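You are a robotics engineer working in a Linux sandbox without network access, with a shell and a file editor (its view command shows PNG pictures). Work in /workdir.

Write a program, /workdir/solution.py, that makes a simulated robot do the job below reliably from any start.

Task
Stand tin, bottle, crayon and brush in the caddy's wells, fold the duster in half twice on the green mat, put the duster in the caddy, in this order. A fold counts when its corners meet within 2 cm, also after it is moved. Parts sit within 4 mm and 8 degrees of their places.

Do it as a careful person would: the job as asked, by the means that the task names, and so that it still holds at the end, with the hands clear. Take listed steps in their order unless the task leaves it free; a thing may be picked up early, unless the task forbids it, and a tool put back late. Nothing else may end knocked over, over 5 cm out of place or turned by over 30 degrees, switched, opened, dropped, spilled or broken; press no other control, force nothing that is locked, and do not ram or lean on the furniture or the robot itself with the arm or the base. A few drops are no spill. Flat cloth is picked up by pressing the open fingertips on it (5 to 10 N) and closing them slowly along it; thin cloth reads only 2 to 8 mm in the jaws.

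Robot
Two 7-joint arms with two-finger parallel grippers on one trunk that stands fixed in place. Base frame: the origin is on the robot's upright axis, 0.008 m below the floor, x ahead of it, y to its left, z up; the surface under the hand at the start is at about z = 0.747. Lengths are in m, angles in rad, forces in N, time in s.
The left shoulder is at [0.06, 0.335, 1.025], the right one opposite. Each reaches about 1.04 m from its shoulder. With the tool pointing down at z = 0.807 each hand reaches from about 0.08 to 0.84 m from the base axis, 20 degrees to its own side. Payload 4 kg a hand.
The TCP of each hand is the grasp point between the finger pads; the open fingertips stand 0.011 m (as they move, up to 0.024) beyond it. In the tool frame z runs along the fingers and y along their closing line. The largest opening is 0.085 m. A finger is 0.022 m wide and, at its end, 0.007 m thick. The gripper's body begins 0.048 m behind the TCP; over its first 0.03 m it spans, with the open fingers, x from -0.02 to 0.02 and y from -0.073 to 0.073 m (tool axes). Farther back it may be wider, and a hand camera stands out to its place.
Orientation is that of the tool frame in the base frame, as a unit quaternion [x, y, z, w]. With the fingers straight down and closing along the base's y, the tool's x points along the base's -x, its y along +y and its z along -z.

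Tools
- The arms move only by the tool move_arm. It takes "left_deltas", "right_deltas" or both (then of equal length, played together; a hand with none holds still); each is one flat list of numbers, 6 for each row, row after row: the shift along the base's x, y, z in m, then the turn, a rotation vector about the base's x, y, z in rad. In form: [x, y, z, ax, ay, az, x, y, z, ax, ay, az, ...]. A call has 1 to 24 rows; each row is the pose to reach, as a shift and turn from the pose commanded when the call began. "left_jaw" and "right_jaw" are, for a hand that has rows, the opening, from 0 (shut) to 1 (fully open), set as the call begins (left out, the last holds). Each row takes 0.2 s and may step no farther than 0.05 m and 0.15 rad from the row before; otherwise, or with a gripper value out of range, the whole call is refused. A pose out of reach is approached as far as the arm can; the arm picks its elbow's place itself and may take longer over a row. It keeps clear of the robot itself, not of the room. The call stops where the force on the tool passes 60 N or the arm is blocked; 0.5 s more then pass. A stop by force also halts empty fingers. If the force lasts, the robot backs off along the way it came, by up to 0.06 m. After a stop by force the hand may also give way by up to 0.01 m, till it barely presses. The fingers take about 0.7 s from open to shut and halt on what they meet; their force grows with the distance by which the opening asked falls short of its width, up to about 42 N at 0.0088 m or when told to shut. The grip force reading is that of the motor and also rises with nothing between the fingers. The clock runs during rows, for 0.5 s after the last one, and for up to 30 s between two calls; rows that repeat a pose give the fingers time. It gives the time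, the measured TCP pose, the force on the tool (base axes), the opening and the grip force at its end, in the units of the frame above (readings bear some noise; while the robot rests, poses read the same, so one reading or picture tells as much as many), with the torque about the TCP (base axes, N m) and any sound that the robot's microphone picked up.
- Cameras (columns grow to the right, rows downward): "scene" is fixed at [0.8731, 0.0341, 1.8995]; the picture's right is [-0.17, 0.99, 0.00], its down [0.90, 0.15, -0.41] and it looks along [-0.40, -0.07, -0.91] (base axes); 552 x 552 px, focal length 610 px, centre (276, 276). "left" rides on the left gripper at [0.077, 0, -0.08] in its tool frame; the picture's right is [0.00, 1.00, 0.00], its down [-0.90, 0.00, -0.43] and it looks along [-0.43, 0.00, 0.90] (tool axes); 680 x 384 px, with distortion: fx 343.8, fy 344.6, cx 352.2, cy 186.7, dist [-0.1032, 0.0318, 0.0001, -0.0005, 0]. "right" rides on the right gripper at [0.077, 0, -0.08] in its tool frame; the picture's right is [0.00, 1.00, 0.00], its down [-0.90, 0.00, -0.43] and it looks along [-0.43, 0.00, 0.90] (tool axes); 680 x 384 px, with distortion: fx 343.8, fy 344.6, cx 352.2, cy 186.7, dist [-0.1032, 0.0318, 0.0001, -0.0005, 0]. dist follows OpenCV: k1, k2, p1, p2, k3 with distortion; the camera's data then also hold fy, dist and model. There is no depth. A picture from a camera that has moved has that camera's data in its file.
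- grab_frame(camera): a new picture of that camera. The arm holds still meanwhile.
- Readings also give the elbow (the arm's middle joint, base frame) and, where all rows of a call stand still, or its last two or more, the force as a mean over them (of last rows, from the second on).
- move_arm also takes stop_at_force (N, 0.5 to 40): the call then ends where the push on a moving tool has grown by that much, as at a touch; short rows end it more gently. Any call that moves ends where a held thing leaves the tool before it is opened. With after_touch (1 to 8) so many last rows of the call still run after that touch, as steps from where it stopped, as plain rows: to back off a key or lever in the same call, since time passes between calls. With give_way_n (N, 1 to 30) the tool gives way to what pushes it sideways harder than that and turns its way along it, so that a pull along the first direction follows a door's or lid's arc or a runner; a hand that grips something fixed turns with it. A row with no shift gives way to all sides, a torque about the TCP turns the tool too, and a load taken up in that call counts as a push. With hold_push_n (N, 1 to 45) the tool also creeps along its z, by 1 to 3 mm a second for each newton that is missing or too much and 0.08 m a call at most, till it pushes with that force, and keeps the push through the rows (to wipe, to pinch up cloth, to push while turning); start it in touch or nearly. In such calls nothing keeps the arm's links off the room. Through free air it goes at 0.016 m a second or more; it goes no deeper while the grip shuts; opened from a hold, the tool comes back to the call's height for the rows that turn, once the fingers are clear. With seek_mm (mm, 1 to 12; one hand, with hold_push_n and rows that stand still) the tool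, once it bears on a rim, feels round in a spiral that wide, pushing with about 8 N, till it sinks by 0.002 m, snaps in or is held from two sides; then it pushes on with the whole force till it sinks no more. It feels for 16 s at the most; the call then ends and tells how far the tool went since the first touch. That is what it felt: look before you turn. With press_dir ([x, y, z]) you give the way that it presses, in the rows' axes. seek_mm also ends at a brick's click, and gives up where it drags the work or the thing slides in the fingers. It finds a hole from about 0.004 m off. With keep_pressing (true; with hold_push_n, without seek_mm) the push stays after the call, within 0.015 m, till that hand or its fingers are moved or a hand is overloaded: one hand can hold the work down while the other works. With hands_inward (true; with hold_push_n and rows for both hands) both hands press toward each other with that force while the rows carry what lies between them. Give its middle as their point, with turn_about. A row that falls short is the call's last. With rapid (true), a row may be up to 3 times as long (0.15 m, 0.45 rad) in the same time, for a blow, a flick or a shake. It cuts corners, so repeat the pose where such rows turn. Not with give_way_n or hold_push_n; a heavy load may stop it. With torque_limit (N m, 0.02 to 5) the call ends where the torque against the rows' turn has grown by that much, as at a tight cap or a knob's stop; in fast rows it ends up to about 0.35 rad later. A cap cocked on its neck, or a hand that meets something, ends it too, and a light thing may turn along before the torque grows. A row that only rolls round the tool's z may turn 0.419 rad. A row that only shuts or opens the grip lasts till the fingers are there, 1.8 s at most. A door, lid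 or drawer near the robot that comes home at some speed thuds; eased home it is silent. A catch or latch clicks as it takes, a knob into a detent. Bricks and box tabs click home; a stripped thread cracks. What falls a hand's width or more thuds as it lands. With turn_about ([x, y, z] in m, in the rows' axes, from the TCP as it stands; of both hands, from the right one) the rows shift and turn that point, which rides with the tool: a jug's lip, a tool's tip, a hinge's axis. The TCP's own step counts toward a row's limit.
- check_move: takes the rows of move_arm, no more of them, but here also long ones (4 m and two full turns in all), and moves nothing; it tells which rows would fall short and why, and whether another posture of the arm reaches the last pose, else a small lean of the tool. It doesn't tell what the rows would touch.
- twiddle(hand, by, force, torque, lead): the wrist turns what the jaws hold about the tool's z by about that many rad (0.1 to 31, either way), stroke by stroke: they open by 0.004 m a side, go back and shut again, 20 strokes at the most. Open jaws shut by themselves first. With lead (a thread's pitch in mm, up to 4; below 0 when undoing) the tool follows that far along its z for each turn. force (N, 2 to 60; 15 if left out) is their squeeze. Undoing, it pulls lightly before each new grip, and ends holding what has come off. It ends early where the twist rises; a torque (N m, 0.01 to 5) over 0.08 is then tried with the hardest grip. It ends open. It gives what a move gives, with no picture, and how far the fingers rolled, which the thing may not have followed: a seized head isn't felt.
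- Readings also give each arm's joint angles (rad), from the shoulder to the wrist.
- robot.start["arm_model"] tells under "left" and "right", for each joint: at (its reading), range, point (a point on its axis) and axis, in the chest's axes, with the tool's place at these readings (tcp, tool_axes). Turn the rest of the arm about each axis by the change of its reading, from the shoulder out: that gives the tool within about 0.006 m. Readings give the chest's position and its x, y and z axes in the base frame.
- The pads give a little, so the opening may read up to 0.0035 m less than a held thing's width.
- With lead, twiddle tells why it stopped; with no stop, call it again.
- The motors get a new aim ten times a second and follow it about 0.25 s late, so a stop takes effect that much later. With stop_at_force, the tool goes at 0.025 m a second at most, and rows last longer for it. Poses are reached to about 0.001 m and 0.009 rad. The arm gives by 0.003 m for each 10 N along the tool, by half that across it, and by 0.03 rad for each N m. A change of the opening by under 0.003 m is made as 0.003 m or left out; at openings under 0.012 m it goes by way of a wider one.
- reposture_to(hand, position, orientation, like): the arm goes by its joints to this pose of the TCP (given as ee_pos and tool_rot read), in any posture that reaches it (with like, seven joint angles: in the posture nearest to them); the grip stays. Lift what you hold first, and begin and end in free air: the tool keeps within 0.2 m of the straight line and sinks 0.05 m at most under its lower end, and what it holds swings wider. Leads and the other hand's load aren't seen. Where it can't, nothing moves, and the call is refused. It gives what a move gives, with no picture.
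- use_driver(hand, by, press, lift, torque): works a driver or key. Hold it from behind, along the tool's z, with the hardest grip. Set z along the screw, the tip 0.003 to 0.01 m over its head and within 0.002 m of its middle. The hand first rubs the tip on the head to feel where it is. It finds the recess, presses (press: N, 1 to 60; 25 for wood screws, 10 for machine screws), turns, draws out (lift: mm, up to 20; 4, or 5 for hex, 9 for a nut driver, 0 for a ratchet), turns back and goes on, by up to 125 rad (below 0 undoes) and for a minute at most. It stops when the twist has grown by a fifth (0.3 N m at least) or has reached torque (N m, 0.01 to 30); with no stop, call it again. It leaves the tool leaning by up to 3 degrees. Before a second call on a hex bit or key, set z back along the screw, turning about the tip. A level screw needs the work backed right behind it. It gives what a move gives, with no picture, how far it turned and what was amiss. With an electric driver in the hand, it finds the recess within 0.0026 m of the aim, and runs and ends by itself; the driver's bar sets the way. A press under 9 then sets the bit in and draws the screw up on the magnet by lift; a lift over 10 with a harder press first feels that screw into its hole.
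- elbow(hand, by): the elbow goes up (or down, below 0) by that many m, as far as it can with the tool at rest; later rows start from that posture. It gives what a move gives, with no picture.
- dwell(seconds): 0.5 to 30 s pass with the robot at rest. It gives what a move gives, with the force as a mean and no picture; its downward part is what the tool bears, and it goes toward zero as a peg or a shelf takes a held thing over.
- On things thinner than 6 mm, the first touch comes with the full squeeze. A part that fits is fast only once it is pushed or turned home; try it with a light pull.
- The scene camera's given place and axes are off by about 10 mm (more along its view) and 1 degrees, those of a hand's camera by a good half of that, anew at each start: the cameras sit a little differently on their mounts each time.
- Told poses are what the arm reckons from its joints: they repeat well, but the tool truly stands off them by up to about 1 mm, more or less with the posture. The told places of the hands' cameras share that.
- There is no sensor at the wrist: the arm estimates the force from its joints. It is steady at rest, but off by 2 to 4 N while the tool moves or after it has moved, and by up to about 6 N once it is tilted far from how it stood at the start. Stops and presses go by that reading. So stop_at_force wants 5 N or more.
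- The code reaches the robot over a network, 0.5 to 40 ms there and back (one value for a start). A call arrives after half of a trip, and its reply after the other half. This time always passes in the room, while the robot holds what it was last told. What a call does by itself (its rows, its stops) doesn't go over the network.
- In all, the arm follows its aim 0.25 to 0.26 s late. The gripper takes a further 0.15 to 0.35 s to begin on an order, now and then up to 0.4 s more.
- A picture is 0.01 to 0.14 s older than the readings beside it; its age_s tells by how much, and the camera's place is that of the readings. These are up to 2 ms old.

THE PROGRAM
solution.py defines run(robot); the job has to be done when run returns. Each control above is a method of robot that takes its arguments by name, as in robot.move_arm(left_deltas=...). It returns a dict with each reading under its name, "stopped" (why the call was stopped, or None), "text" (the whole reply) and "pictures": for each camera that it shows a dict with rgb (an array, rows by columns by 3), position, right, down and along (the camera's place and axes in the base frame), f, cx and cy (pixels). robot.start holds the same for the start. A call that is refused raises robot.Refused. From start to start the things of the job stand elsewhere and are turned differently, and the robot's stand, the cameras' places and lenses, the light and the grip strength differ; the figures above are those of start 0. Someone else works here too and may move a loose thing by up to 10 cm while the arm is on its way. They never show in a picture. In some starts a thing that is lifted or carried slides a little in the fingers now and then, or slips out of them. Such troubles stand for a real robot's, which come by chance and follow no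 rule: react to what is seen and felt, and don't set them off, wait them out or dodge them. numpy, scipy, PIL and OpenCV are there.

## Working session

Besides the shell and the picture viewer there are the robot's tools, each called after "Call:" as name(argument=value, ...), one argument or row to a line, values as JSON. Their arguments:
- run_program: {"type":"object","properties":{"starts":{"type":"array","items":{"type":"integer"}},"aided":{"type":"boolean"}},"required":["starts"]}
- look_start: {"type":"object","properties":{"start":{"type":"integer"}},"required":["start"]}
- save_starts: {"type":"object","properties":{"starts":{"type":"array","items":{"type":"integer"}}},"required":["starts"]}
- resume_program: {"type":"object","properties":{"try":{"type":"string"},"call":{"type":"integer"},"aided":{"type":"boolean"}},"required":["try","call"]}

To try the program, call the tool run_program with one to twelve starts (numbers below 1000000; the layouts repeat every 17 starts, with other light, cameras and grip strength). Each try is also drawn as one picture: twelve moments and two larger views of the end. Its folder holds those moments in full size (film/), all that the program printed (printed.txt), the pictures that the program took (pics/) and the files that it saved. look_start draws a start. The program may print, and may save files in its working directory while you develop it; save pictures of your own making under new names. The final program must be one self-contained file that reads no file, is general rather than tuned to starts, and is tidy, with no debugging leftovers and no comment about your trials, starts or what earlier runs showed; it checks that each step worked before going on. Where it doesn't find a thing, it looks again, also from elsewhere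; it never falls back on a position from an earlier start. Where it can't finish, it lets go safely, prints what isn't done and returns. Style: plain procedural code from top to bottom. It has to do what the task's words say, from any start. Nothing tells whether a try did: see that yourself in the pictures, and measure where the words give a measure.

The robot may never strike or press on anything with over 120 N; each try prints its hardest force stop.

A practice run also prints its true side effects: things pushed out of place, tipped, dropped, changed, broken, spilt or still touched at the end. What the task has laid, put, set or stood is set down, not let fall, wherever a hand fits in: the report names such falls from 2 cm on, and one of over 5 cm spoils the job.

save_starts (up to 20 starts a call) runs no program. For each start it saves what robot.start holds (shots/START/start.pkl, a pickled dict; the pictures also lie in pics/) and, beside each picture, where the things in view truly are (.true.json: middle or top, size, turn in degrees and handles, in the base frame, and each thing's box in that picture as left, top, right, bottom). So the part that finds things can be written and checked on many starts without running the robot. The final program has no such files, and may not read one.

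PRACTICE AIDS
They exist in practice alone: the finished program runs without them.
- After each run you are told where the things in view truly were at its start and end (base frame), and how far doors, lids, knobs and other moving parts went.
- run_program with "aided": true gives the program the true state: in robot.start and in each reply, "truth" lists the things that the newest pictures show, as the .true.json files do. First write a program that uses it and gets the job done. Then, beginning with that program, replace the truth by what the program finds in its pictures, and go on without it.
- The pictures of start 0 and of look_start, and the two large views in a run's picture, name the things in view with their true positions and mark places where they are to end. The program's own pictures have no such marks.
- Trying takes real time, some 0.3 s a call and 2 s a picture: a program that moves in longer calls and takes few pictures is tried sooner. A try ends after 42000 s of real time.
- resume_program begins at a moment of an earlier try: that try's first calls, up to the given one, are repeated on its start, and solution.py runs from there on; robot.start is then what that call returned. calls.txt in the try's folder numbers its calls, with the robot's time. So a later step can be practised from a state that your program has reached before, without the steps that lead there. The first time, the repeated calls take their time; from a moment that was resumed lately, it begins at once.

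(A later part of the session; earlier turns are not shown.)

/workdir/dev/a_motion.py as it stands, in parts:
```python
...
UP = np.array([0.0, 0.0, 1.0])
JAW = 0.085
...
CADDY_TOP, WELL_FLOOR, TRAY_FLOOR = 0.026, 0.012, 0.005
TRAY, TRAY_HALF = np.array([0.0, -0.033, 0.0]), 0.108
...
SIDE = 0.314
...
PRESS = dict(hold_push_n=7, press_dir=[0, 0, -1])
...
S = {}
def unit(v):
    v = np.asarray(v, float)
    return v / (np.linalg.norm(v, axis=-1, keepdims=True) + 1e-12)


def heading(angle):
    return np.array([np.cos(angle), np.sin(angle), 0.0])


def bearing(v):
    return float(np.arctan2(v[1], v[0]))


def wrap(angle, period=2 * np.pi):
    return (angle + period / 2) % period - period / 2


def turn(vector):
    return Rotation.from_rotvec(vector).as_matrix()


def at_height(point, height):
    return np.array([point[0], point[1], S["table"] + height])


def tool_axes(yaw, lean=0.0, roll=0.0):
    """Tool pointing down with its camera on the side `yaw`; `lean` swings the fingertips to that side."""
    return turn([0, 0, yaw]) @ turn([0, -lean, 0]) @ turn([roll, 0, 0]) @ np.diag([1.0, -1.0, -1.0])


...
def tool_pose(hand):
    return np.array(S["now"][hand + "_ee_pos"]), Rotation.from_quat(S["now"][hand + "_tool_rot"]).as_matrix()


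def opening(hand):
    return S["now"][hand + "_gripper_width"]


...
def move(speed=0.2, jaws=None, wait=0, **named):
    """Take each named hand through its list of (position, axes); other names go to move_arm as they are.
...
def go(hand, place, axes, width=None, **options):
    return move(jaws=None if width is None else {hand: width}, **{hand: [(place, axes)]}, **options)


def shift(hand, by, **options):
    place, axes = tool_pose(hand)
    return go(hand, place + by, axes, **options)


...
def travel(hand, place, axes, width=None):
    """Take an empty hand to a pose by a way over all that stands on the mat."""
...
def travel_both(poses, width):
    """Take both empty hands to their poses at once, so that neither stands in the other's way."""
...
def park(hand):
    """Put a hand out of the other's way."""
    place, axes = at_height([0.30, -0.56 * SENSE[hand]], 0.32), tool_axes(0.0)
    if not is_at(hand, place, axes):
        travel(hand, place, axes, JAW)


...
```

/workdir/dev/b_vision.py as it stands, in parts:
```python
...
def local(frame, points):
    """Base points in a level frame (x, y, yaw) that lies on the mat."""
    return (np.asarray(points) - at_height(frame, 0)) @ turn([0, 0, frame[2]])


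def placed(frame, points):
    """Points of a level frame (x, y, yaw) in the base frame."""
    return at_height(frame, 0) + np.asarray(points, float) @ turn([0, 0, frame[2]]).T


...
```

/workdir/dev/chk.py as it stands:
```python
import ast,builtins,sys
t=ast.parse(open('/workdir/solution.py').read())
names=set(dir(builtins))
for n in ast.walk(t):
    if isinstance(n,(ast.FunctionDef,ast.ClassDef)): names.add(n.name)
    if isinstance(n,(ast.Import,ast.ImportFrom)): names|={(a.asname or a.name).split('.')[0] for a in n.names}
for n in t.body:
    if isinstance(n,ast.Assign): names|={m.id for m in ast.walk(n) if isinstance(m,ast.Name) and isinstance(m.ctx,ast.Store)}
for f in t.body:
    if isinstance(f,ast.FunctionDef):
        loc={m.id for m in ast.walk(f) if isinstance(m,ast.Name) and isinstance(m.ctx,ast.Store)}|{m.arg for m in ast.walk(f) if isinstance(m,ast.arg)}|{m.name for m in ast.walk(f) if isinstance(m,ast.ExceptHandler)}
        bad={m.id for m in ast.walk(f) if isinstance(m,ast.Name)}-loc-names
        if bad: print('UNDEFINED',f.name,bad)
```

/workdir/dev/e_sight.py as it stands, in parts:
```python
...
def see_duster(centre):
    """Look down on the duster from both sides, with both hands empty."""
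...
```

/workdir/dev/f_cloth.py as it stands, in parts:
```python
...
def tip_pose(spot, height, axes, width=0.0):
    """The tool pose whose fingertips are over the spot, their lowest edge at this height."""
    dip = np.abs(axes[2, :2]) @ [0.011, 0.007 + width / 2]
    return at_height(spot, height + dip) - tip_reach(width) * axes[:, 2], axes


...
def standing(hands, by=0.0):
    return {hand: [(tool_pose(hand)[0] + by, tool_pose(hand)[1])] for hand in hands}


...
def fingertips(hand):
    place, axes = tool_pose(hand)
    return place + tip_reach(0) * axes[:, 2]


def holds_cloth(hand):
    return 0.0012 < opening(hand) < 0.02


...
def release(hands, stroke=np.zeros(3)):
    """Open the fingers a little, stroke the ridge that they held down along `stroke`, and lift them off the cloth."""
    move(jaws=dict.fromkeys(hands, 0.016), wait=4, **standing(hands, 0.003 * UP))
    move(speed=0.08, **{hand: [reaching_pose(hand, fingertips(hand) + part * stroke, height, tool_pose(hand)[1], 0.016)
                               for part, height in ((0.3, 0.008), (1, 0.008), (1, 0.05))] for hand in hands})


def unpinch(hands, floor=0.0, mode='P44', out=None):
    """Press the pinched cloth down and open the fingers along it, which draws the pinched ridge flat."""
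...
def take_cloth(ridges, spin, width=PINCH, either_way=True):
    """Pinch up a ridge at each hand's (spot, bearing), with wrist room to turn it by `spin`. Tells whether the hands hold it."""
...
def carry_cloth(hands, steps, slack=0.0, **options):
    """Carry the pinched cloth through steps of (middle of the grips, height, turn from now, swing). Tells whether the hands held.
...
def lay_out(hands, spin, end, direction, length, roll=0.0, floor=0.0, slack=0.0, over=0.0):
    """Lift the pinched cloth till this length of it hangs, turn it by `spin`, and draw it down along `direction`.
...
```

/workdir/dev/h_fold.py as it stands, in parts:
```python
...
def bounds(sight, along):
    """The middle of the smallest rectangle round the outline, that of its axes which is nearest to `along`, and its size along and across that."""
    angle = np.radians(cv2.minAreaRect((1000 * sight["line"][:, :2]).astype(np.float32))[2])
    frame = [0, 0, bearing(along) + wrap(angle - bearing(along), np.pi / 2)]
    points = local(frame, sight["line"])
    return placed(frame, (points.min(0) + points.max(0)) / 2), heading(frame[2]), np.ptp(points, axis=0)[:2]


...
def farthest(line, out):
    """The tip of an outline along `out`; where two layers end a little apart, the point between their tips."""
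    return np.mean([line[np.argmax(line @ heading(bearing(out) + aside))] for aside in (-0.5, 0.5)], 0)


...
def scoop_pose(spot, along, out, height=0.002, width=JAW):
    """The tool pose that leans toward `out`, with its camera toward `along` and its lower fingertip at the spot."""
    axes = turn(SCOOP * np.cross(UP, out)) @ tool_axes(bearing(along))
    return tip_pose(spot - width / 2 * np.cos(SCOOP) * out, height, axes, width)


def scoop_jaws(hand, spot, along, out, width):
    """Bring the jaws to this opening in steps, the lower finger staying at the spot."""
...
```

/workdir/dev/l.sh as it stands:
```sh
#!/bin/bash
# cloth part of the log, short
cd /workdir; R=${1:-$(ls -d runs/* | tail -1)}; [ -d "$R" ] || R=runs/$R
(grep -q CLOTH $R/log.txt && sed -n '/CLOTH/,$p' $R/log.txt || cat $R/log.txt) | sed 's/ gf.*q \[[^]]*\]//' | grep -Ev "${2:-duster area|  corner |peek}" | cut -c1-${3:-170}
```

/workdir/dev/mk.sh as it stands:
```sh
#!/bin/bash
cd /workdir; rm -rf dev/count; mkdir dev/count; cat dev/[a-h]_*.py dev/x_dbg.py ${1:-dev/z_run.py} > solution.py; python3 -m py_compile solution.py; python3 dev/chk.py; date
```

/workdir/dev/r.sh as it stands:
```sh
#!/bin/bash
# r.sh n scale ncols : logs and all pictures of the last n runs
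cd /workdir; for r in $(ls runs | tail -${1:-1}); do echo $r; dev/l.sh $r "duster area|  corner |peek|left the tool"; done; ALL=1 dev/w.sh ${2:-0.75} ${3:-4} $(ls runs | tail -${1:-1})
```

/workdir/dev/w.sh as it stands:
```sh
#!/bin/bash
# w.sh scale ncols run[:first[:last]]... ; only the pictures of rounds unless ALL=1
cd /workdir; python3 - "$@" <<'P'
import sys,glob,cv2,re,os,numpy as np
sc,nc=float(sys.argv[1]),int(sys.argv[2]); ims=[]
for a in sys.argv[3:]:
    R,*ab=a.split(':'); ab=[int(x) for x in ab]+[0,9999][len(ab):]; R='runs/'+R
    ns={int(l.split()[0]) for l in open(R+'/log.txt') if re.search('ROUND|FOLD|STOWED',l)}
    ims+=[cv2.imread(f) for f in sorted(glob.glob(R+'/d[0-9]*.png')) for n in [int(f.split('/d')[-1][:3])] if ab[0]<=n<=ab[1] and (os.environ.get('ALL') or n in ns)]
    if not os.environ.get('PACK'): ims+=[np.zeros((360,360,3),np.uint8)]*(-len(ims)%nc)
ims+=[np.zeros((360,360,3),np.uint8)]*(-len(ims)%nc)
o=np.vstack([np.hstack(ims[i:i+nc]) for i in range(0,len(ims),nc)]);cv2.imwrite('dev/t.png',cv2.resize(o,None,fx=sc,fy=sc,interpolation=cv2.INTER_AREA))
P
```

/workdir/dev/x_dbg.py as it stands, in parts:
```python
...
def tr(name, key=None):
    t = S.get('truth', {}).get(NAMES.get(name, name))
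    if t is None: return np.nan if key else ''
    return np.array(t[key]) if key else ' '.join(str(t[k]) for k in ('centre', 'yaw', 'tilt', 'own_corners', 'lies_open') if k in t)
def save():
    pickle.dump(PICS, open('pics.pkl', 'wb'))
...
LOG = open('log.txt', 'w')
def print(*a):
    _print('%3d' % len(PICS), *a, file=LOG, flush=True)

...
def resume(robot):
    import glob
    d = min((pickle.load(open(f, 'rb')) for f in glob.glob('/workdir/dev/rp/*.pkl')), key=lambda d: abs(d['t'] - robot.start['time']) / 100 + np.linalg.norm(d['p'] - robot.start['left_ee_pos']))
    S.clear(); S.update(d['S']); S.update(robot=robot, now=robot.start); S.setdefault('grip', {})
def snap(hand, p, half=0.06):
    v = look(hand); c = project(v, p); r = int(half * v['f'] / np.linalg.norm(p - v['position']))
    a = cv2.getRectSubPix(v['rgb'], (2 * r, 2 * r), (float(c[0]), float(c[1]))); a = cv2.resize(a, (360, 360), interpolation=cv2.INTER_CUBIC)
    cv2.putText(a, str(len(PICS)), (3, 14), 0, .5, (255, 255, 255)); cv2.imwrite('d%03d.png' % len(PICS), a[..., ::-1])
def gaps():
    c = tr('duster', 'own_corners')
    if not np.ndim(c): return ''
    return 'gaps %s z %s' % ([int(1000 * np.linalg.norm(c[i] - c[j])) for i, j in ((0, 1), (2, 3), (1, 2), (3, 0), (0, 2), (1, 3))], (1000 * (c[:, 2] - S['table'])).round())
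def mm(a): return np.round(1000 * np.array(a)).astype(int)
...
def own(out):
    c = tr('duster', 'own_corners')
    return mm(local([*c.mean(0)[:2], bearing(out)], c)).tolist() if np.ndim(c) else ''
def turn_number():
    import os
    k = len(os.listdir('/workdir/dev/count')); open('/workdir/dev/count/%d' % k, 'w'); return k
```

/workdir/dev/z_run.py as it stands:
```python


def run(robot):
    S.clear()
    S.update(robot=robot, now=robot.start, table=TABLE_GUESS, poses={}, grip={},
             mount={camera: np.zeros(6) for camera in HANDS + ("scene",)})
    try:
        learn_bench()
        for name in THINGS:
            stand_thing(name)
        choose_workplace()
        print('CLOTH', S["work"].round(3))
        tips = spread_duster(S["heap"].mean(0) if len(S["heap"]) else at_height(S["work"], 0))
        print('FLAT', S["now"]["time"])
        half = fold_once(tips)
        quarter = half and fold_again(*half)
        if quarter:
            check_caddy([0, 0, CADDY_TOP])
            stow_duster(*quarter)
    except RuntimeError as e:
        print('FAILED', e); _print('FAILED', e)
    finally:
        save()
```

Call:
resume_program(
  try="070_start2",
  call=271,
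  aided=true,
)

```text
start 2: the program ran to its end; ended at 535 s after 38 calls; force stops 0; side effects: none; picture: runs/082_start2/film.png
truly, at the start (base frame, m): caddy middle [0.625, -0.274, 0.75], turned -80.0 degrees; wax tin middle [0.49, -0.112, 0.752], turned 163.0 degrees; oil bottle middle [0.617, -0.022, 0.777], turned 168.0 degrees; filler crayon middle [0.589, -0.128, 0.77], turned 173.0 degrees; buffing brush middle [0.561, 0.058, 0.754], turned 101.0 degrees; duster middle [0.52, 0.252, 0.756], its own corners [[0.632, 0.278, 0.738], [0.528, 0.262, 0.738], [0.391, 0.161, 0.738], [0.537, 0.309, 0.74]], 26% lying open; green mat top [0.706, 0.01, 0.737], turned 99.0 degrees; caddy top [0.592, -0.279, 0.742], turned 100.0 degrees; drawer pull middle [0.526, -0.569, 0.758], turned -81.0 degrees; short divider middle [0.719, -0.509, 0.753], turned -81.0 degrees
truly, at the end (base frame, m): caddy middle [0.625, -0.274, 0.75], turned -80.0 degrees; wax tin middle [0.725, -0.176, 0.764], turned 146.0 degrees; oil bottle middle [0.735, -0.236, 0.789], turned -166.0 degrees; filler crayon middle [0.744, -0.289, 0.782], turned 51.0 degrees; buffing brush middle [0.753, -0.344, 0.766], turned 10.0 degrees; duster middle [0.601, -0.288, 0.745], its own corners [[0.687, -0.337, 0.746], [0.683, -0.334, 0.751], [0.692, -0.357, 0.744], [0.686, -0.361, 0.745]], 27% lying open; green mat top [0.706, 0.01, 0.737], turned 99.0 degrees; caddy top [0.593, -0.28, 0.742], turned 100.0 degrees; short divider middle [0.719, -0.509, 0.753], turned -81.0 degrees; drawer pull middle [0.526, -0.569, 0.758], turned -81.0 degrees; long divider middle [0.604, -0.583, 0.753], turned -81.0 degrees; short divider middle [0.726, -0.551, 0.753], turned -81.0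 degrees; drawer side middle [0.732, -0.593, 0.765], turned -81.0 degrees; drawer pull middle [0.535, -0.628, 0.758], turned -81.0 degrees; drawer side middle [0.739, -0.638, 0.765], turned -81.0 degrees
```

Call:
resume_program(
  try="070_start2",
  call=271,
  aided=true,
)

```text
start 2: the program ran to its end; ended at 538 s after 38 calls; force stops 0; side effects: none; picture: runs/083_start2/film.png
truly, at the start (base frame, m): caddy middle [0.625, -0.274, 0.75], turned -80.0 degrees; wax tin middle [0.49, -0.112, 0.752], turned 163.0 degrees; oil bottle middle [0.617, -0.022, 0.777], turned 168.0 degrees; filler crayon middle [0.589, -0.128, 0.77], turned 173.0 degrees; buffing brush middle [0.561, 0.058, 0.754], turned 101.0 degrees; duster middle [0.52, 0.252, 0.756], its own corners [[0.632, 0.278, 0.738], [0.528, 0.262, 0.738], [0.391, 0.161, 0.738], [0.537, 0.309, 0.74]], 26% lying open; green mat top [0.706, 0.01, 0.737], turned 99.0 degrees; caddy top [0.592, -0.279, 0.742], turned 100.0 degrees; drawer pull middle [0.526, -0.569, 0.758], turned -81.0 degrees; short divider middle [0.719, -0.509, 0.753], turned -81.0 degrees
truly, at the end (base frame, m): caddy middle [0.625, -0.274, 0.75], turned -80.0 degrees; wax tin middle [0.725, -0.176, 0.764], turned 146.0 degrees; oil bottle middle [0.735, -0.236, 0.789], turned -166.0 degrees; filler crayon middle [0.744, -0.289, 0.782], turned 51.0 degrees; buffing brush middle [0.753, -0.344, 0.766], turned 10.0 degrees; duster middle [0.599, -0.278, 0.746], its own corners [[0.691, -0.329, 0.744], [0.686, -0.328, 0.749], [0.685, -0.353, 0.746], [0.68, -0.337, 0.744]], 27% lying open; green mat top [0.706, 0.01, 0.737], turned 99.0 degrees; caddy top [0.593, -0.28, 0.742], turned 100.0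 degrees; short divider middle [0.719, -0.509, 0.753], turned -81.0 degrees; drawer pull middle [0.526, -0.569, 0.758], turned -81.0 degrees; long divider middle [0.604, -0.583, 0.753], turned -81.0 degrees; short divider middle [0.726, -0.551, 0.753], turned -81.0 degrees; drawer side middle [0.732, -0.593, 0.765], turned -81.0 degrees; drawer pull middle [0.535, -0.628, 0.758], turned -81.0 degrees; drawer side middle [0.739, -0.638, 0.765], turned -81.0 degrees
```

```bash
cd /workdir && dev/r.sh 3 0.75 6
```

```text
081_start2
  2    start [[0, -2, 7], [-6, -3, 8], [2, 0, 1], [1, 3, 1]]
  3    pinched [[6, 0, 7], [-8, -2, 10], [8, 1, 1], [6, 4, 1]] 0.0039 gaps [15, 2, 18, 7, 6, 18] z [ 7. 10.  1.  1.]
  3   !short [0.523 0.114 0.765] 499.3 right [0.5228, 0.1073, 0.7601] F [0.8, -0.4, 0.5] w 0.0021 ['right hand out of reach, approached as far as the arm can: row 4 (row 
  3   !short [0.524 0.108 0.769] 500.2 right [0.5217, 0.1063, 0.7602] F [0.8, -0.5, -1.2] w 0.0021 ['right hand out of reach, approached as far as the arm can: row 1 (row
  3   !short [0.524 0.108 0.769] 502.8 right [0.5217, 0.1054, 0.7628] F [2.1, -0.2, 1.8] w 0.0147 ['right hand out of reach, approached as far as the arm can: row 1 (row 
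  3   !short [0.525 0.103 0.773] 503.6 right [0.5214, 0.1051, 0.7633] F [1.1, -0.2, 2.3] w 0.0147 ['right hand out of reach, approached as far as the arm can: row 1 (row 
  3   !short [0.525 0.103 0.773] 506.2 right [0.5201, 0.1036, 0.7628] F [1.6, -1.1, 3.6] w 0.0288 ['right hand out of reach, approached as far as the arm can: row 1 (row 
  4    opened [[12, -1, 7], [-9, -1, 9], [14, 1, 1], [12, 3, 1]] 0.0288 gaps [21, 2, 24, 7, 6, 23] z [7. 9. 1. 1.]
  4   !short [0.528 0.09  0.771] 507.0 right [0.52, 0.1029, 0.7643] F [0.7, -0.8, 3.2] w 0.0285 ['right hand out of reach, approached as far as the arm can: row 1 (row 1:
  5    deeper [[12, -1, 7], [-9, -1, 9], [14, 1, 1], [12, 3, 1]] 0.0285 gaps [21, 2, 24, 7, 6, 23] z [7. 9. 1. 1.]
  5   !short [0.527 0.095 0.768] 509.4 right [0.5207, 0.0999, 0.7632] F [1.1, -0.4, 0.6] w 0.0144 ['right hand out of reach, approached as far as the arm can: row 1 (row 
  5   !short [0.526 0.1   0.763] 512.4 right [0.5203, 0.0995, 0.7639] F [1.0, -1.4, 2.5] w 0.0024 ['right hand out of reach, approached as far as the arm can: row 1 (row 
  6    closed [[18, 0, 7], [-4, 1, 9], [19, 2, 1], [18, 4, 1]] 0.0024 gaps [21, 2, 24, 7, 6, 22] z [7. 9. 1. 1.]
  8 STOWED gaps [191, 162, 38, 57, 186, 156] z [12.  8.  6.  6.] [[24, 101, 12], [-21, -85, 8], [-56, -68, 6], [53, 52, 6]]
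082_start2
  2    start [[0, -2, 7], [-6, -3, 8], [3, 0, 1], [1, 3, 1]]
  3    pinched [[-3, 1, 8], [-8, 0, 9], [7, 3, 1], [5, 5, 1]] 0.0036 gaps [5, 2, 17, 11, 12, 16] z [8. 9. 1. 1.]
  3   !short [0.522 0.109 0.765] 500.8 right [0.5224, 0.1029, 0.7603] F [-0.6, 0.0, -0.1] w 0.0036 ['right hand out of reach, approached as far as the arm can: row 4 (row
  3   !short [0.523 0.104 0.769] 501.6 right [0.5218, 0.1021, 0.7614] F [-1.5, 0.3, -0.4] w 0.0036 ['right hand out of reach, approached as far as the arm can: row 1 (row
  3   !short [0.523 0.104 0.769] 503.9 right [0.5214, 0.1016, 0.7631] F [-0.3, 0.2, 2.5] w 0.0153 ['right hand out of reach, approached as far as the arm can: row 1 (row 
  3   !short [0.524 0.099 0.773] 504.7 right [0.5214, 0.1011, 0.7636] F [-0.7, 0.5, 3.1] w 0.0153 ['right hand out of reach, approached as far as the arm can: row 1 (row 
  3   !short [0.524 0.099 0.773] 507.0 right [0.5206, 0.0999, 0.7636] F [0.1, 0.5, 2.1] w 0.0288 ['right hand out of reach, approached as far as the arm can: row 1 (row 1
  4    opened [[-2, 2, 8], [-6, 2, 9], [12, 4, 1], [10, 6, 1]] 0.0288 gaps [4, 2, 19, 14, 15, 18] z [8. 9. 1. 1.]
  4   !short [0.527 0.089 0.771] 507.8 right [0.52, 0.099, 0.7646] F [0.6, 1.9, 2.6] w 0.0288 ['right hand out of reach, approached as far as the arm can: row 1 (row 1: j
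  5    deeper [[-2, 2, 8], [-6, 2, 9], [12, 4, 1], [10, 6, 1]] 0.0288 gaps [4, 2, 19, 14, 15, 18] z [8. 9. 1. 1.]
  5   !short [0.525 0.095 0.768] 510.1 right [0.521, 0.0978, 0.7637] F [0.1, 1.1, 0.1] w 0.0147 ['right hand out of reach, approached as far as the arm can: row 1 (row 1:
  5   !short [0.524 0.1   0.763] 513.0 right [0.5199, 0.0971, 0.7643] F [0.4, -0.4, 0.8] w 0.0036 ['right hand out of reach, approached as far as the arm can: row 1 (row 
  6    closed [[1, 3, 8], [-3, 2, 10], [14, 5, 1], [13, 8, 1]] 0.0036 gaps [4, 2, 19, 14, 14, 18] z [ 8. 10.  1.  1.]
  8 STOWED gaps [7, 7, 25, 24, 20, 27] z [ 9. 14.  7.  8.] [[10, -2, 9], [14, 2, 14], [-10, -3, 7], [-13, 3, 8]]
083_start2
  2    start [[0, -2, 7], [-6, -3, 8], [2, 0, 1], [1, 3, 1]]
  3    pinched [[-5, 1, 5], [-10, 1, 8], [3, 2, 2], [-4, 4, 2]] 0.0057 gaps [5, 7, 13, 4, 7, 8] z [5. 8. 2. 2.]
  3   !short [0.524 0.107 0.765] 500.4 right [0.5235, 0.102, 0.7611] F [-1.1, 0.0, 1.3] w 0.0051 ['right hand out of reach, approached as far as the arm can: row 3 (row 3
  3   !short [0.525 0.101 0.769] 501.2 right [0.5236, 0.1012, 0.7626] F [-1.2, 0.0, 1.0] w 0.0051 ['right hand out of reach, approached as far as the arm can: row 1 (row 
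  3   !short [0.525 0.101 0.769] 503.6 right [0.5221, 0.1004, 0.764] F [-1.0, 0.0, 2.7] w 0.0159 ['right hand out of reach, approached as far as the arm can: row 1 (row 1
  3   !short [0.526 0.097 0.773] 504.3 right [0.5223, 0.1, 0.764] F [-1.1, 1.5, 3.6] w 0.0165 ['right hand out of reach, approached as far as the arm can: row 1 (row 1: j
  3   !short [0.526 0.097 0.773] 506.6 right [0.5228, 0.099, 0.7643] F [-1.5, -0.1, 3.8] w 0.0288 ['right hand out of reach, approached as far as the arm can: row 1 (row 
  4    opened [[-2, 2, 5], [-8, 2, 8], [6, 2, 2], [-2, 4, 2]] 0.0288 gaps [6, 8, 15, 3, 8, 9] z [5. 8. 2. 2.]
  4   !short [0.528 0.087 0.771] 507.4 right [0.5223, 0.0976, 0.7659] F [-1.2, 0.4, 3.1] w 0.0285 ['right hand out of reach, approached as far as the arm can: row 1 (row 
  5    deeper [[-2, 2, 5], [-8, 2, 8], [6, 2, 2], [-2, 4, 2]] 0.0285 gaps [6, 8, 15, 3, 8, 9] z [5. 8. 2. 2.]
  5   !short [0.527 0.092 0.768] 514.1 right [0.5223, 0.0958, 0.7642] F [-0.4, -0.2, 1.5] w 0.0144 ['right hand out of reach, approached as far as the arm can: row 1 (row
  5   !short [0.526 0.097 0.763] 517.0 right [0.5219, 0.0959, 0.7644] F [-0.6, -0.9, 2.1] w 0.006 ['right hand out of reach, approached as far as the arm can: row 1 (row 
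  6    closed [[2, 2, 5], [-4, 2, 8], [11, 4, 2], [2, 5, 2]] 0.006 gaps [6, 9, 16, 4, 10, 9] z [5. 8. 2. 2.]
  8 STOWED gaps [7, 16, 25, 13, 24, 11] z [ 7. 12.  9.  7.] [[7, -7, 7], [9, -2, 12], [-16, 3, 9], [1, 5, 7]]
```

View /workdir/dev/t.png

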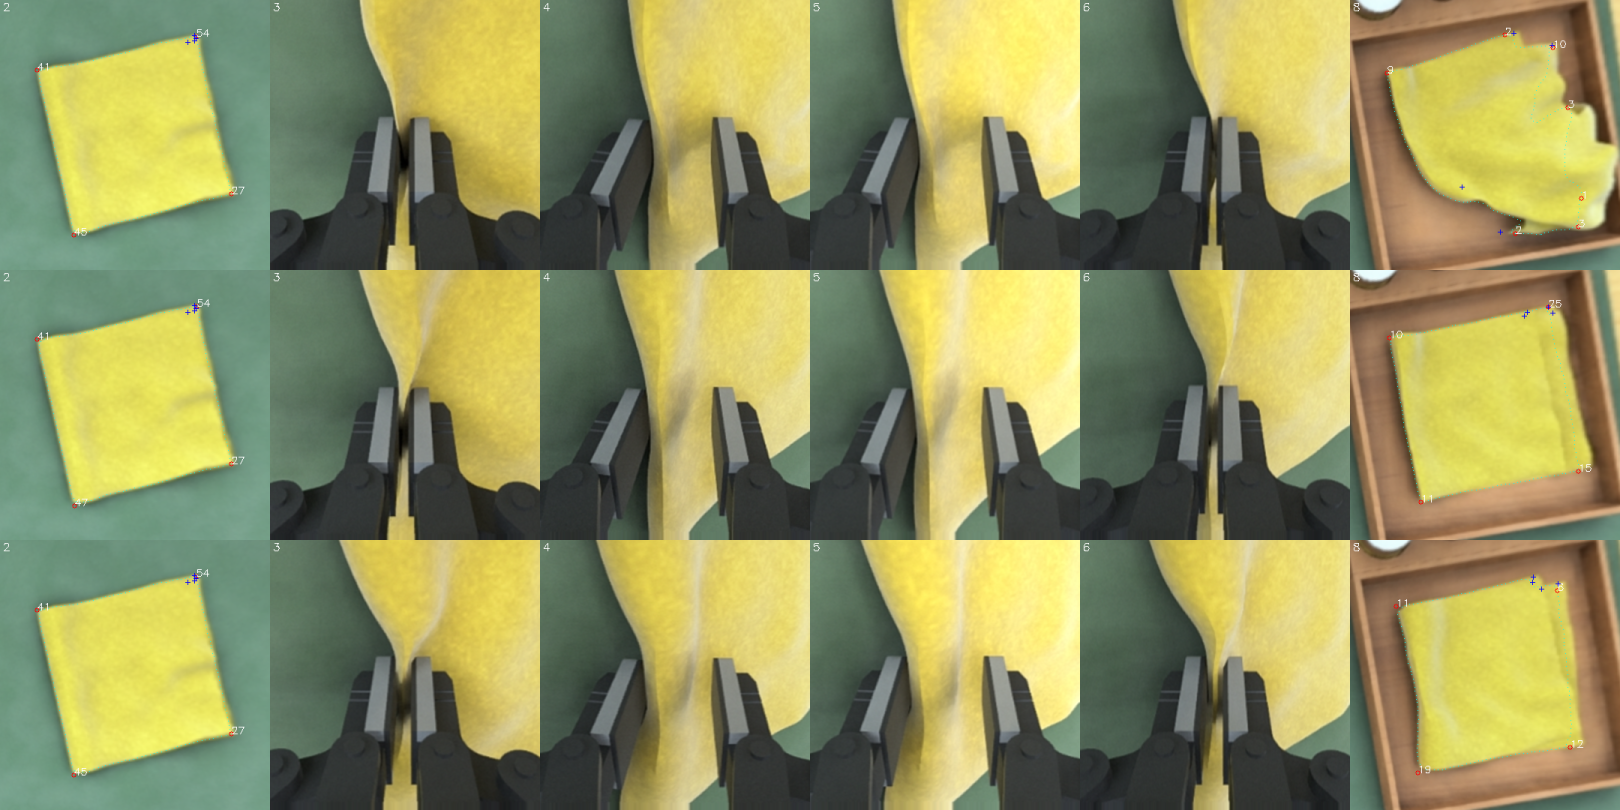

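```bash
cd /workdir && cat > dev/y10.py <<'E'


def run(robot):
    resume(robot)
    try:
        centre = at_height(S["work"], 0)
        sight = see_duster(centre)
        middle, crease, size = bounds(sight, -heading(bearing(centre + [0.2, 0, 0])))
        way = np.cross(UP, crease)
        frame = [*farthest(sight["line"], unit(way - crease))[:2], bearing(way)]
        def oc(tag, half=0.07, hand='right'):
            snap(hand, fingertips(hand), half)
            print('  ', tag, mm(local(frame, tr('duster', 'own_corners'))).tolist(), opening('right'), gaps())
        print('   start', mm(local(frame, tr('duster', 'own_corners'))).tolist())
        narrow, run_ = [(0.055, 0.0), (0.045, 0.08), (0.05, 0.125)][turn_number()]
        out = unit(crease + way); along = np.cross(UP, out)
        tip = farthest(sight["line"], out)
        spot = tip - 0.028 * out
        axes = tool_axes(bearing(-out), -0.3)
        travel_both({"left": tip_pose(spot, 0.11, axes, JAW), "right": scoop_pose(tip + 0.1 * out, along, out, 0.11, 0.05)}, JAW)
        go("left", *tip_pose(spot, 0.025, axes, JAW)); go("left", *tip_pose(spot, 0.003, axes, JAW), speed=0.05)
        move(wait=5, **PRESS, **standing(["left"]))
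        for step in np.linspace(JAW, narrow, 6)[1:]:
            place = tip_pose(spot, 0, axes, step)[0]
            go("left", np.r_[place[:2], tool_pose("left")[0][2]], axes, step, wait=1, **PRESS)
        oc('arched', hand='left')
        move(speed=0.08, wait=1, jaws={"right": 0.05}, right=[scoop_pose(tip + 0.03 * out, along, out, 0.003, 0.05)])
        oc('before')
        hold = tip - 0.024 * out
        go("right", *scoop_pose(hold, along, out, 0.002, 0.05), speed=0.04, wait=1)
        oc('under')
        shift("left", 0.003 * UP, width=JAW, wait=3)
        shift("left", 0.08 * UP - 0.05 * out)
        park("left")
        length, ahead = SIDE / 2 ** .5 - 0.028, 0.08
        if run_:
            marks = [scoop_pose(hold, heading(bearing(along) + a), heading(bearing(out) + a), 0.002, 0.05) for a in (0.4, np.pi / 4)]
            out, along = way, -crease
            hold = tip - 0.02 * way + run_ * along
            move(speed=0.05, wait=1, right=marks + [scoop_pose(hold, along, out, 0.002, 0.05)])
            length, ahead = SIDE / 2 - 0.02, 0.055
        scoop_jaws("right", hold, along, out, 0.0)
        oc('closed')
        tray = placed(S["caddy"], TRAY)
        direction = max((heading(S["caddy"][2] + k * np.pi / 2 + np.pi / 4 * (not run_)) for k in range(4)), key=lambda e: e @ out)
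        spin = wrap(bearing(direction) - bearing(out))
        if holds_cloth("right"):
            carry_cloth(["right"], [(hold - back * out, height, 0.0, roll * np.cross(UP, out)) for back, height, roll in (
                (0.03, 0.07, 0.4), (0.6 * length, length, 0.1), (0.65 * length, length + 0.05, 0.0))], speed=0.08, wait=2)
            lay_out(["right"], spin, tray + ahead * direction + (run_ - SIDE / 4) * bool(run_) * np.cross(UP, direction), direction, length, roll=0.4, floor=TRAY_FLOOR + 0.002, over=0.02)
            oc('laid', 0.1)
            release(["right"], 0.025 * direction)
            sight = see_duster(tray)
            print('STOWED', gaps(), own(direction))
    except Exception as e:
        import traceback; traceback.print_exc(file=LOG)
    finally:
        save()
E
dev/mk.sh dev/y10.py
```

```text
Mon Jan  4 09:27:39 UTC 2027
```

Call:
resume_program(
  try="070_start2",
  call=271,
  aided=true,
)

```text
start 2: the program ran to its end; ended at 538 s after 40 calls; force stops 0; side effects: none; picture: runs/084_start2/film.png
truly, at the start (base frame, m): caddy middle [0.625, -0.274, 0.75], turned -80.0 degrees; wax tin middle [0.49, -0.112, 0.752], turned 163.0 degrees; oil bottle middle [0.617, -0.022, 0.777], turned 168.0 degrees; filler crayon middle [0.589, -0.128, 0.77], turned 173.0 degrees; buffing brush middle [0.561, 0.058, 0.754], turned 101.0 degrees; duster middle [0.52, 0.252, 0.756], its own corners [[0.632, 0.278, 0.738], [0.528, 0.262, 0.738], [0.391, 0.161, 0.738], [0.537, 0.309, 0.74]], 26% lying open; green mat top [0.706, 0.01, 0.737], turned 99.0 degrees; caddy top [0.592, -0.279, 0.742], turned 100.0 degrees; drawer pull middle [0.526, -0.569, 0.758], turned -81.0 degrees; short divider middle [0.719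, -0.509, 0.753], turned -81.0 degrees
truly, at the end (base frame, m): caddy middle [0.625, -0.274, 0.75], turned -80.0 degrees; wax tin middle [0.725, -0.176, 0.764], turned 146.0 degrees; oil bottle middle [0.735, -0.236, 0.789], turned -166.0 degrees; filler crayon middle [0.744, -0.289, 0.782], turned 51.0 degrees; buffing brush middle [0.753, -0.344, 0.766], turned 10.0 degrees; duster middle [0.596, -0.264, 0.745], its own corners [[0.688, -0.319, 0.745], [0.686, -0.315, 0.746], [0.686, -0.318, 0.743], [0.687, -0.32, 0.744]], 26% lying open; green mat top [0.706, 0.01, 0.737], turned 99.0 degrees; caddy top [0.593, -0.28, 0.742], turned 100.0 degrees; short divider middle [0.719, -0.509, 0.753], turned -81.0 degrees; drawer pull middle [0.526, -0.569, 0.758], turned -81.0 degrees; long divider middle [0.604, -0.583, 0.753], turned -81.0 degrees; short divider middle [0.726, -0.551, 0.753], turned -81.0 degrees; drawer side middle [0.732, -0.593, 0.765], turned -81.0 degrees; drawer pull middle [0.535, -0.628, 0.758], turned -81.0 degrees; drawer side middle [0.739, -0.638, 0.765], turned -81.0 degrees
```

Call:
resume_program(
  try="070_start2",
  call=271,
  aided=true,
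)

```text
start 2: the program ran to its end; ended at 540 s after 41 calls; force stops 0; side effects: none; picture: runs/085_start2/film.png
truly, at the start (base frame, m): caddy middle [0.625, -0.274, 0.75], turned -80.0 degrees; wax tin middle [0.49, -0.112, 0.752], turned 163.0 degrees; oil bottle middle [0.617, -0.022, 0.777], turned 168.0 degrees; filler crayon middle [0.589, -0.128, 0.77], turned 173.0 degrees; buffing brush middle [0.561, 0.058, 0.754], turned 101.0 degrees; duster middle [0.52, 0.252, 0.756], its own corners [[0.632, 0.278, 0.738], [0.528, 0.262, 0.738], [0.391, 0.161, 0.738], [0.537, 0.309, 0.74]], 26% lying open; green mat top [0.706, 0.01, 0.737], turned 99.0 degrees; caddy top [0.592, -0.279, 0.742], turned 100.0 degrees; drawer pull middle [0.526, -0.569, 0.758], turned -81.0 degrees; short divider middle [0.719, -0.509, 0.753], turned -81.0 degrees
truly, at the end (base frame, m): caddy middle [0.625, -0.274, 0.75], turned -80.0 degrees; wax tin middle [0.725, -0.176, 0.764], turned 146.0 degrees; oil bottle middle [0.735, -0.236, 0.789], turned -166.0 degrees; filler crayon middle [0.744, -0.289, 0.782], turned 51.0 degrees; buffing brush middle [0.753, -0.344, 0.766], turned 10.0 degrees; duster middle [0.59, -0.18, 0.75], its own corners [[0.558, -0.191, 0.743], [0.576, -0.263, 0.743], [0.642, -0.079, 0.738], [0.642, -0.082, 0.738]], 37% lying open; green mat top [0.706, 0.01, 0.737], turned 99.0 degrees; caddy top [0.593, -0.28, 0.742], turned 100.0 degrees; short divider middle [0.719, -0.509, 0.753], turned -81.0 degrees; drawer pull middle [0.526, -0.569, 0.758], turned -81.0 degrees; long divider middle [0.604, -0.583, 0.753], turned -81.0 degrees; short divider middle [0.726, -0.551, 0.753], turned -81.0 degrees; drawer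 side middle [0.732, -0.593, 0.765], turned -81.0 degrees; drawer pull middle [0.535, -0.628, 0.758], turned -81.0 degrees; drawer side middle [0.739, -0.638, 0.765], turned -81.0 degrees
```

```bash
cd /workdir && dev/r.sh 2 0.9 4
```

```text
084_start2
  2    start [[0, -2, 7], [-6, -3, 8], [2, 0, 1], [1, 3, 1]]
  3    arched [[0, -1, 6], [-6, -2, 9], [3, -2, 1], [2, 0, 1]] 0.0849 gaps [7, 1, 12, 5, 5, 11] z [6. 9. 1. 1.]
  4    before [[0, -1, 5], [-7, -1, 9], [3, -2, 1], [2, 0, 1]] 0.0501 gaps [8, 1, 12, 4, 5, 12] z [5. 9. 1. 1.]
  5    under [[-7, 10, 6], [-14, 9, 9], [-4, 8, 1], [-5, 9, 1]] 0.0495 gaps [7, 1, 12, 5, 5, 12] z [6. 9. 1. 1.]
  5   !short [0.537 0.03  0.839] 502.1 left [0.5257, 0.0178, 0.8367] F [1.8, 0.1, 0.3] w 0.0852 
  6    closed [[-6, 11, 5], [-13, 10, 9], [-4, 9, 1], [-5, 10, 1]] 0.0021 gaps [7, 1, 12, 4, 5, 11] z [5. 9. 1. 1.]
  7    laid [[304, -11, 8], [300, -12, 9], [302, -13, 6], [305, -12, 7]] 0.0021 gaps [4, 3, 3, 1, 3, 5] z [8. 9. 6. 7.]
  9 STOWED gaps [4, 2, 4, 1, 2, 5] z [8. 9. 6. 7.] [[0, 2, 8], [-2, -2, 9], [0, -1, 6], [1, 1, 7]]
085_start2
  2    start [[0, -2, 7], [-6, -3, 8], [2, 0, 1], [1, 3, 1]]
  3    arched [[0, 0, 5], [-7, 0, 9], [4, -3, 1], [2, 0, 1]] 0.0849 gaps [8, 2, 13, 4, 6, 12] z [5. 9. 1. 1.]
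  4    before [[0, 0, 5], [-7, 0, 9], [4, -3, 1], [2, 0, 1]] 0.0501 gaps [8, 2, 13, 4, 6, 12] z [5. 9. 1. 1.]
  5    under [[-6, 10, 5], [-13, 9, 9], [-2, 8, 1], [-4, 9, 1]] 0.0495 gaps [8, 2, 13, 4, 5, 12] z [5. 9. 1. 1.]
  5   !short [0.537 0.03  0.841] 502.0 left [0.5277, 0.0193, 0.8391] F [0.2, -1.8, 1.9] w 0.0852 
  6    closed [[-14, 25, 5], [-21, 24, 9], [-10, 22, 1], [-12, 24, 1]] 0.0015 gaps [8, 2, 13, 4, 6, 12] z [5. 9. 1. 1.]
  7    laid [[151, -110, 6], [225, -108, 6], [60, -3, 1], [63, -4, 1]] 0.0015 gaps [74, 3, 195, 137, 140, 192] z [6. 6. 1. 1.]
  9 STOWED gaps [74, 3, 195, 137, 140, 192] z [6. 6. 1. 1.] [[29, -52, 6], [103, -46, 6], [-67, 50, 1], [-64, 49, 1]]
```

View /workdir/dev/t.png

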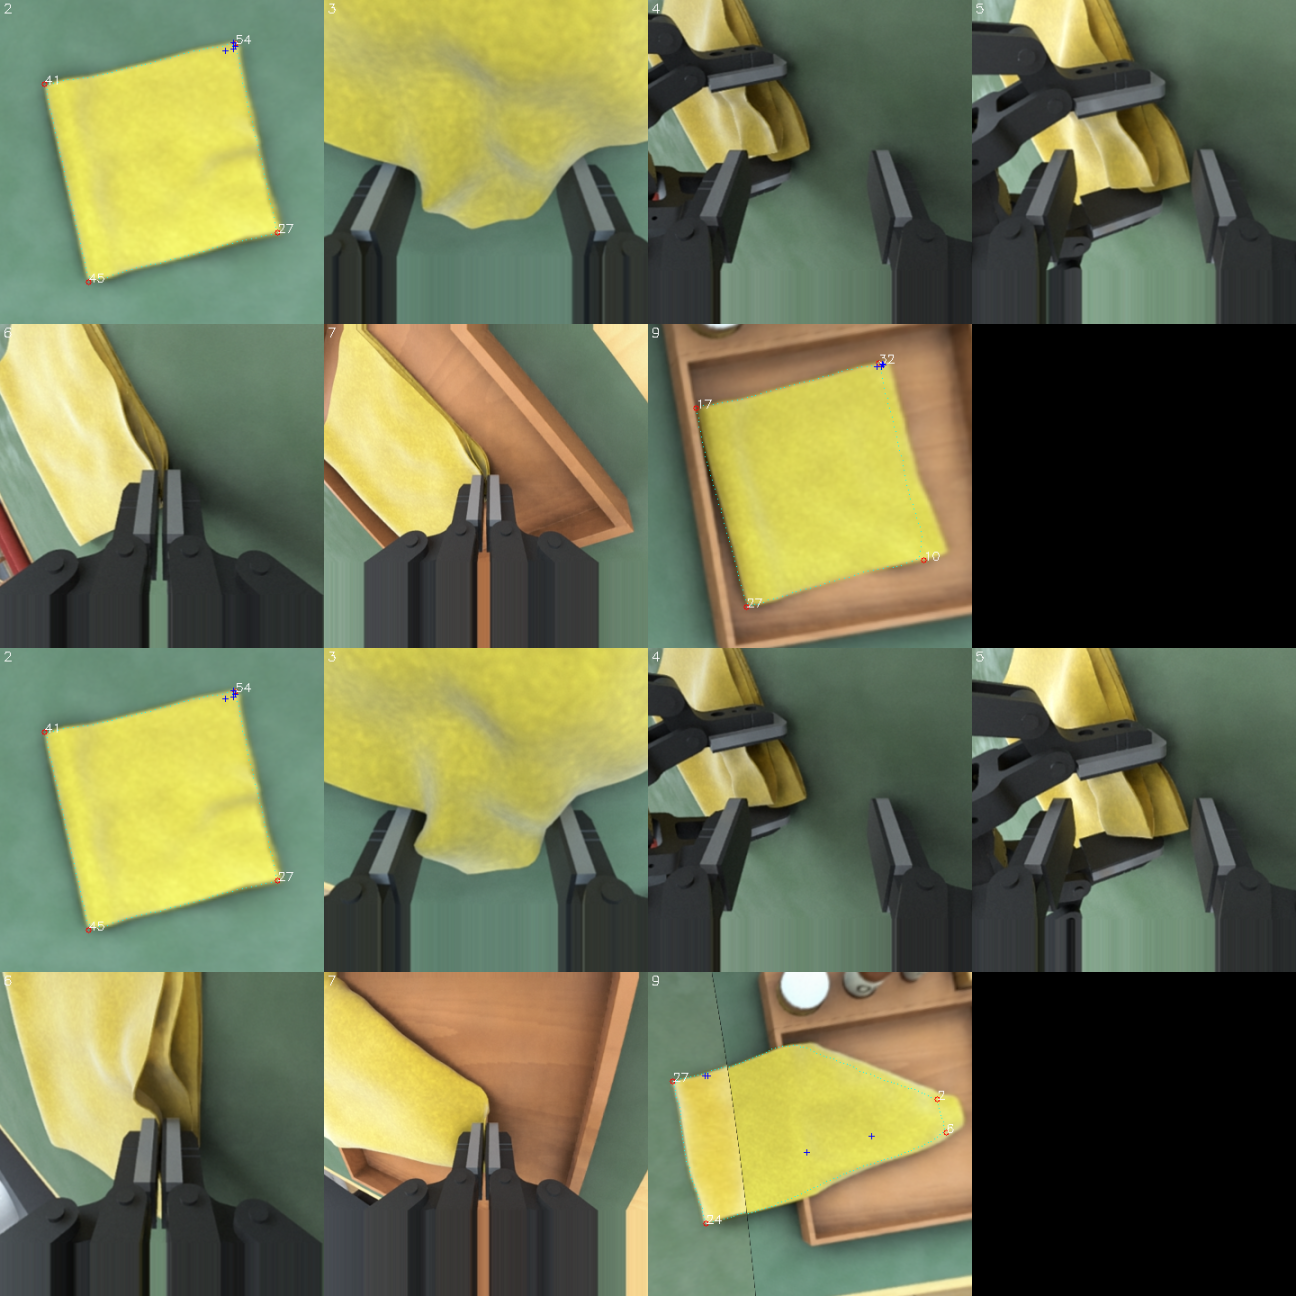

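```bash
cd /workdir && cat > dev/y10.py <<'E'


def hump(tip, out, oc, depth=0.036):
    hand, along, width = "right", np.cross(UP, out), depth + 0.01
    def pose(step, height):
        return tip_pose(tip + (step / 2 - depth) * out, height, turn(0.0025 / (step + 0.007) * np.cross(UP, out)) @ tool_axes(bearing(along)), step)
    park("left")
    travel(hand, *pose(width, 0.1), width)
    go(hand, *pose(width, 0.025)); go(hand, *pose(width, 0.004), speed=0.05)
    move(wait=5, **PRESS, **standing([hand]))
    for k, step in enumerate(list(np.arange(width - 0.006, 0.008, -0.006)) + [0.0]):
        place, axes = pose(max(step, 0.006), 0)
        go(hand, np.r_[place[:2], tool_pose(hand)[0][2]], axes, step, wait=1 if step else 5, **PRESS)
        if k == 2: oc('half')
    oc('shut')


def gather(tip, out, oc):
    park("left")
    take_cloth({"right": (tip - 0.016 * out, bearing(out))}, 0.0, 0.062)
    oc('gathered')


def page(tip, out, oc, back=0.06):
    along = np.cross(UP, out)
    def pose(push, height, lean, width=0.02):
        return tip_pose(tip - (push + width / 2 * np.cos(lean)) * out, height, turn(lean * np.cross(UP, out)) @ tool_axes(bearing(along)), width)
    axes = turn(0.6 * np.cross(out, UP)) @ tool_axes(bearing(along))
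    travel_both({"left": tip_pose(tip - back * out, 0.11, axes), "right": pose(-0.03, 0.11, 0.3)}, 0.02)
    go("left", *tip_pose(tip - back * out, 0.025, axes), 0.0); go("left", *tip_pose(tip - back * out, 0.006, axes), speed=0.05)
    move(wait=5, keep_pressing=True, **PRESS, **standing(["left"]))
    move(speed=0.1, right=[pose(-0.008, 0.02, 0.25), pose(-0.008, 0.003, 0.25)])
    move(speed=0.03, wait=1, right=[pose(-0.008, -0.0007, 0.25), pose(0.006, -0.0007, 0.25)])
    oc('pushed')
    move(speed=0.03, wait=1, right=[pose(0.009, 0.008, 0.4), pose(0.013, 0.016, 0.6), pose(0.018, 0.02, 0.75)])
    oc('raised')
    move(speed=0.03, wait=1, right=[pose(0.026, 0.016, 0.75), pose(0.026, 0.006, 0.75)])
    scoop_jaws("right", tip - 0.026 * out, along, out, 0.0)
    shift("left", 0.05 * UP); park("left")


def run(robot):
    resume(robot)
    try:
        centre = at_height(S["work"], 0)
        method = [hump, page, gather][turn_number()]
        for trial in range(3):
            sight = see_duster(centre)
            middle, crease, size = bounds(sight, -heading(bearing(centre + [0.2, 0, 0])))
            print('STOWED', gaps(), size.round(3))
            if size.max() > 0.19 or trial == 2: break
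            way = np.cross(UP, crease)
            frame = [*farthest(sight["line"], unit(way - crease))[:2], bearing(way)]
            def oc(tag, half=0.06, hand='right'):
                snap(hand, fingertips(hand), half)
                print('  ', tag, mm(local(frame, tr('duster', 'own_corners'))).tolist(), opening('right'))
            out = unit(crease + way); tip = farthest(sight["line"], out)
            method(tip, out, oc)
            hold, length = at_height(fingertips("right"), 0), SIDE / 2 ** .5 - 0.028
            carry_cloth(["right"], [(hold - back * out, height, 0.0, roll * np.cross(UP, out)) for back, height, roll in (
                (0.03, 0.07, 0.3), (0.6 * length, length, 0.1), (0.65 * length, length + 0.05, 0.0))], speed=0.08, wait=2)
            lay_out(["right"], 0.0, hold, out, length, roll=0.4 * (method != gather))
            print('laid', opening('right'))
            unpinch(["right"]) if method == gather else release(["right"], 0.025 * out)
    except Exception as e:
        import traceback; traceback.print_exc(file=LOG)
    finally:
        save()
E
dev/mk.sh dev/y10.py
```

```text
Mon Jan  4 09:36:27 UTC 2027
```

Call:
resume_program(
  try="070_start2",
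  call=271,
  aided=true,
)

```text
start 2: the program ran to its end; ended at 564 s after 51 calls; force stops 0; side effects: none; picture: runs/086_start2/film.png
truly, at the start (base frame, m): caddy middle [0.625, -0.274, 0.75], turned -80.0 degrees; wax tin middle [0.49, -0.112, 0.752], turned 163.0 degrees; oil bottle middle [0.617, -0.022, 0.777], turned 168.0 degrees; filler crayon middle [0.589, -0.128, 0.77], turned 173.0 degrees; buffing brush middle [0.561, 0.058, 0.754], turned 101.0 degrees; duster middle [0.52, 0.252, 0.756], its own corners [[0.632, 0.278, 0.738], [0.528, 0.262, 0.738], [0.391, 0.161, 0.738], [0.537, 0.309, 0.74]], 26% lying open; green mat top [0.706, 0.01, 0.737], turned 99.0 degrees; caddy top [0.592, -0.279, 0.742], turned 100.0 degrees; drawer pull middle [0.526, -0.569, 0.758], turned -81.0 degrees; short divider middle [0.719, -0.509, 0.753], turned -81.0 degrees
truly, at the end (base frame, m): caddy middle [0.625, -0.274, 0.75], turned -80.0 degrees; wax tin middle [0.725, -0.176, 0.764], turned 146.0 degrees; oil bottle middle [0.735, -0.236, 0.789], turned -166.0 degrees; filler crayon middle [0.744, -0.289, 0.782], turned 51.0 degrees; buffing brush middle [0.753, -0.344, 0.766], turned 10.0 degrees; duster middle [0.53, 0.057, 0.741], its own corners [[0.624, 0.023, 0.748], [0.613, 0.039, 0.757], [0.608, 0.016, 0.738], [0.632, 0.023, 0.738]], 27% lying open; green mat top [0.706, 0.01, 0.737], turned 99.0 degrees; caddy top [0.593, -0.28, 0.742], turned 100.0 degrees
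```

Call:
resume_program(
  try="070_start2",
  call=271,
  aided=true,
)

```text
start 2: the program ran to its end; ended at 570 s after 53 calls; force stops 0; side effects: none; picture: runs/087_start2/film.png
truly, at the start (base frame, m): caddy middle [0.625, -0.274, 0.75], turned -80.0 degrees; wax tin middle [0.49, -0.112, 0.752], turned 163.0 degrees; oil bottle middle [0.617, -0.022, 0.777], turned 168.0 degrees; filler crayon middle [0.589, -0.128, 0.77], turned 173.0 degrees; buffing brush middle [0.561, 0.058, 0.754], turned 101.0 degrees; duster middle [0.52, 0.252, 0.756], its own corners [[0.632, 0.278, 0.738], [0.528, 0.262, 0.738], [0.391, 0.161, 0.738], [0.537, 0.309, 0.74]], 26% lying open; green mat top [0.706, 0.01, 0.737], turned 99.0 degrees; caddy top [0.592, -0.279, 0.742], turned 100.0 degrees; drawer pull middle [0.526, -0.569, 0.758], turned -81.0 degrees; short divider middle [0.719, -0.509, 0.753], turned -81.0 degrees
truly, at the end (base frame, m): caddy middle [0.625, -0.274, 0.75], turned -80.0 degrees; wax tin middle [0.725, -0.176, 0.764], turned 146.0 degrees; oil bottle middle [0.735, -0.236, 0.789], turned -166.0 degrees; filler crayon middle [0.744, -0.289, 0.782], turned 51.0 degrees; buffing brush middle [0.753, -0.344, 0.766], turned 10.0 degrees; duster middle [0.544, 0.039, 0.74], its own corners [[0.631, -0.02, 0.744], [0.628, -0.014, 0.745], [0.633, -0.022, 0.738], [0.635, -0.02, 0.738]], 27% lying open; green mat top [0.706, 0.01, 0.737], turned 99.0 degrees; caddy top [0.593, -0.28, 0.742], turned 100.0 degrees
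```

Call:
resume_program(
  try="070_start2",
  call=271,
  aided=true,
)

```text
start 2: the program ran to its end; ended at 575 s after 53 calls; force stops 0; side effects: none; picture: runs/088_start2/film.png
truly, at the start (base frame, m): caddy middle [0.625, -0.274, 0.75], turned -80.0 degrees; wax tin middle [0.49, -0.112, 0.752], turned 163.0 degrees; oil bottle middle [0.617, -0.022, 0.777], turned 168.0 degrees; filler crayon middle [0.589, -0.128, 0.77], turned 173.0 degrees; buffing brush middle [0.561, 0.058, 0.754], turned 101.0 degrees; duster middle [0.52, 0.252, 0.756], its own corners [[0.632, 0.278, 0.738], [0.528, 0.262, 0.738], [0.391, 0.161, 0.738], [0.537, 0.309, 0.74]], 26% lying open; green mat top [0.706, 0.01, 0.737], turned 99.0 degrees; caddy top [0.592, -0.279, 0.742], turned 100.0 degrees; drawer pull middle [0.526, -0.569, 0.758], turned -81.0 degrees; short divider middle [0.719, -0.509, 0.753], turned -81.0 degrees
truly, at the end (base frame, m): caddy middle [0.625, -0.274, 0.75], turned -80.0 degrees; wax tin middle [0.725, -0.176, 0.764], turned 146.0 degrees; oil bottle middle [0.735, -0.236, 0.789], turned -166.0 degrees; filler crayon middle [0.744, -0.289, 0.782], turned 51.0 degrees; buffing brush middle [0.753, -0.344, 0.766], turned 10.0 degrees; duster middle [0.541, 0.032, 0.746], its own corners [[0.564, 0.033, 0.738], [0.616, -0.023, 0.738], [0.563, 0.07, 0.738], [0.564, 0.047, 0.738]], 23% lying open; green mat top [0.706, 0.01, 0.737], turned 99.0 degrees; caddy top [0.593, -0.28, 0.742], turned 100.0 degrees
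```

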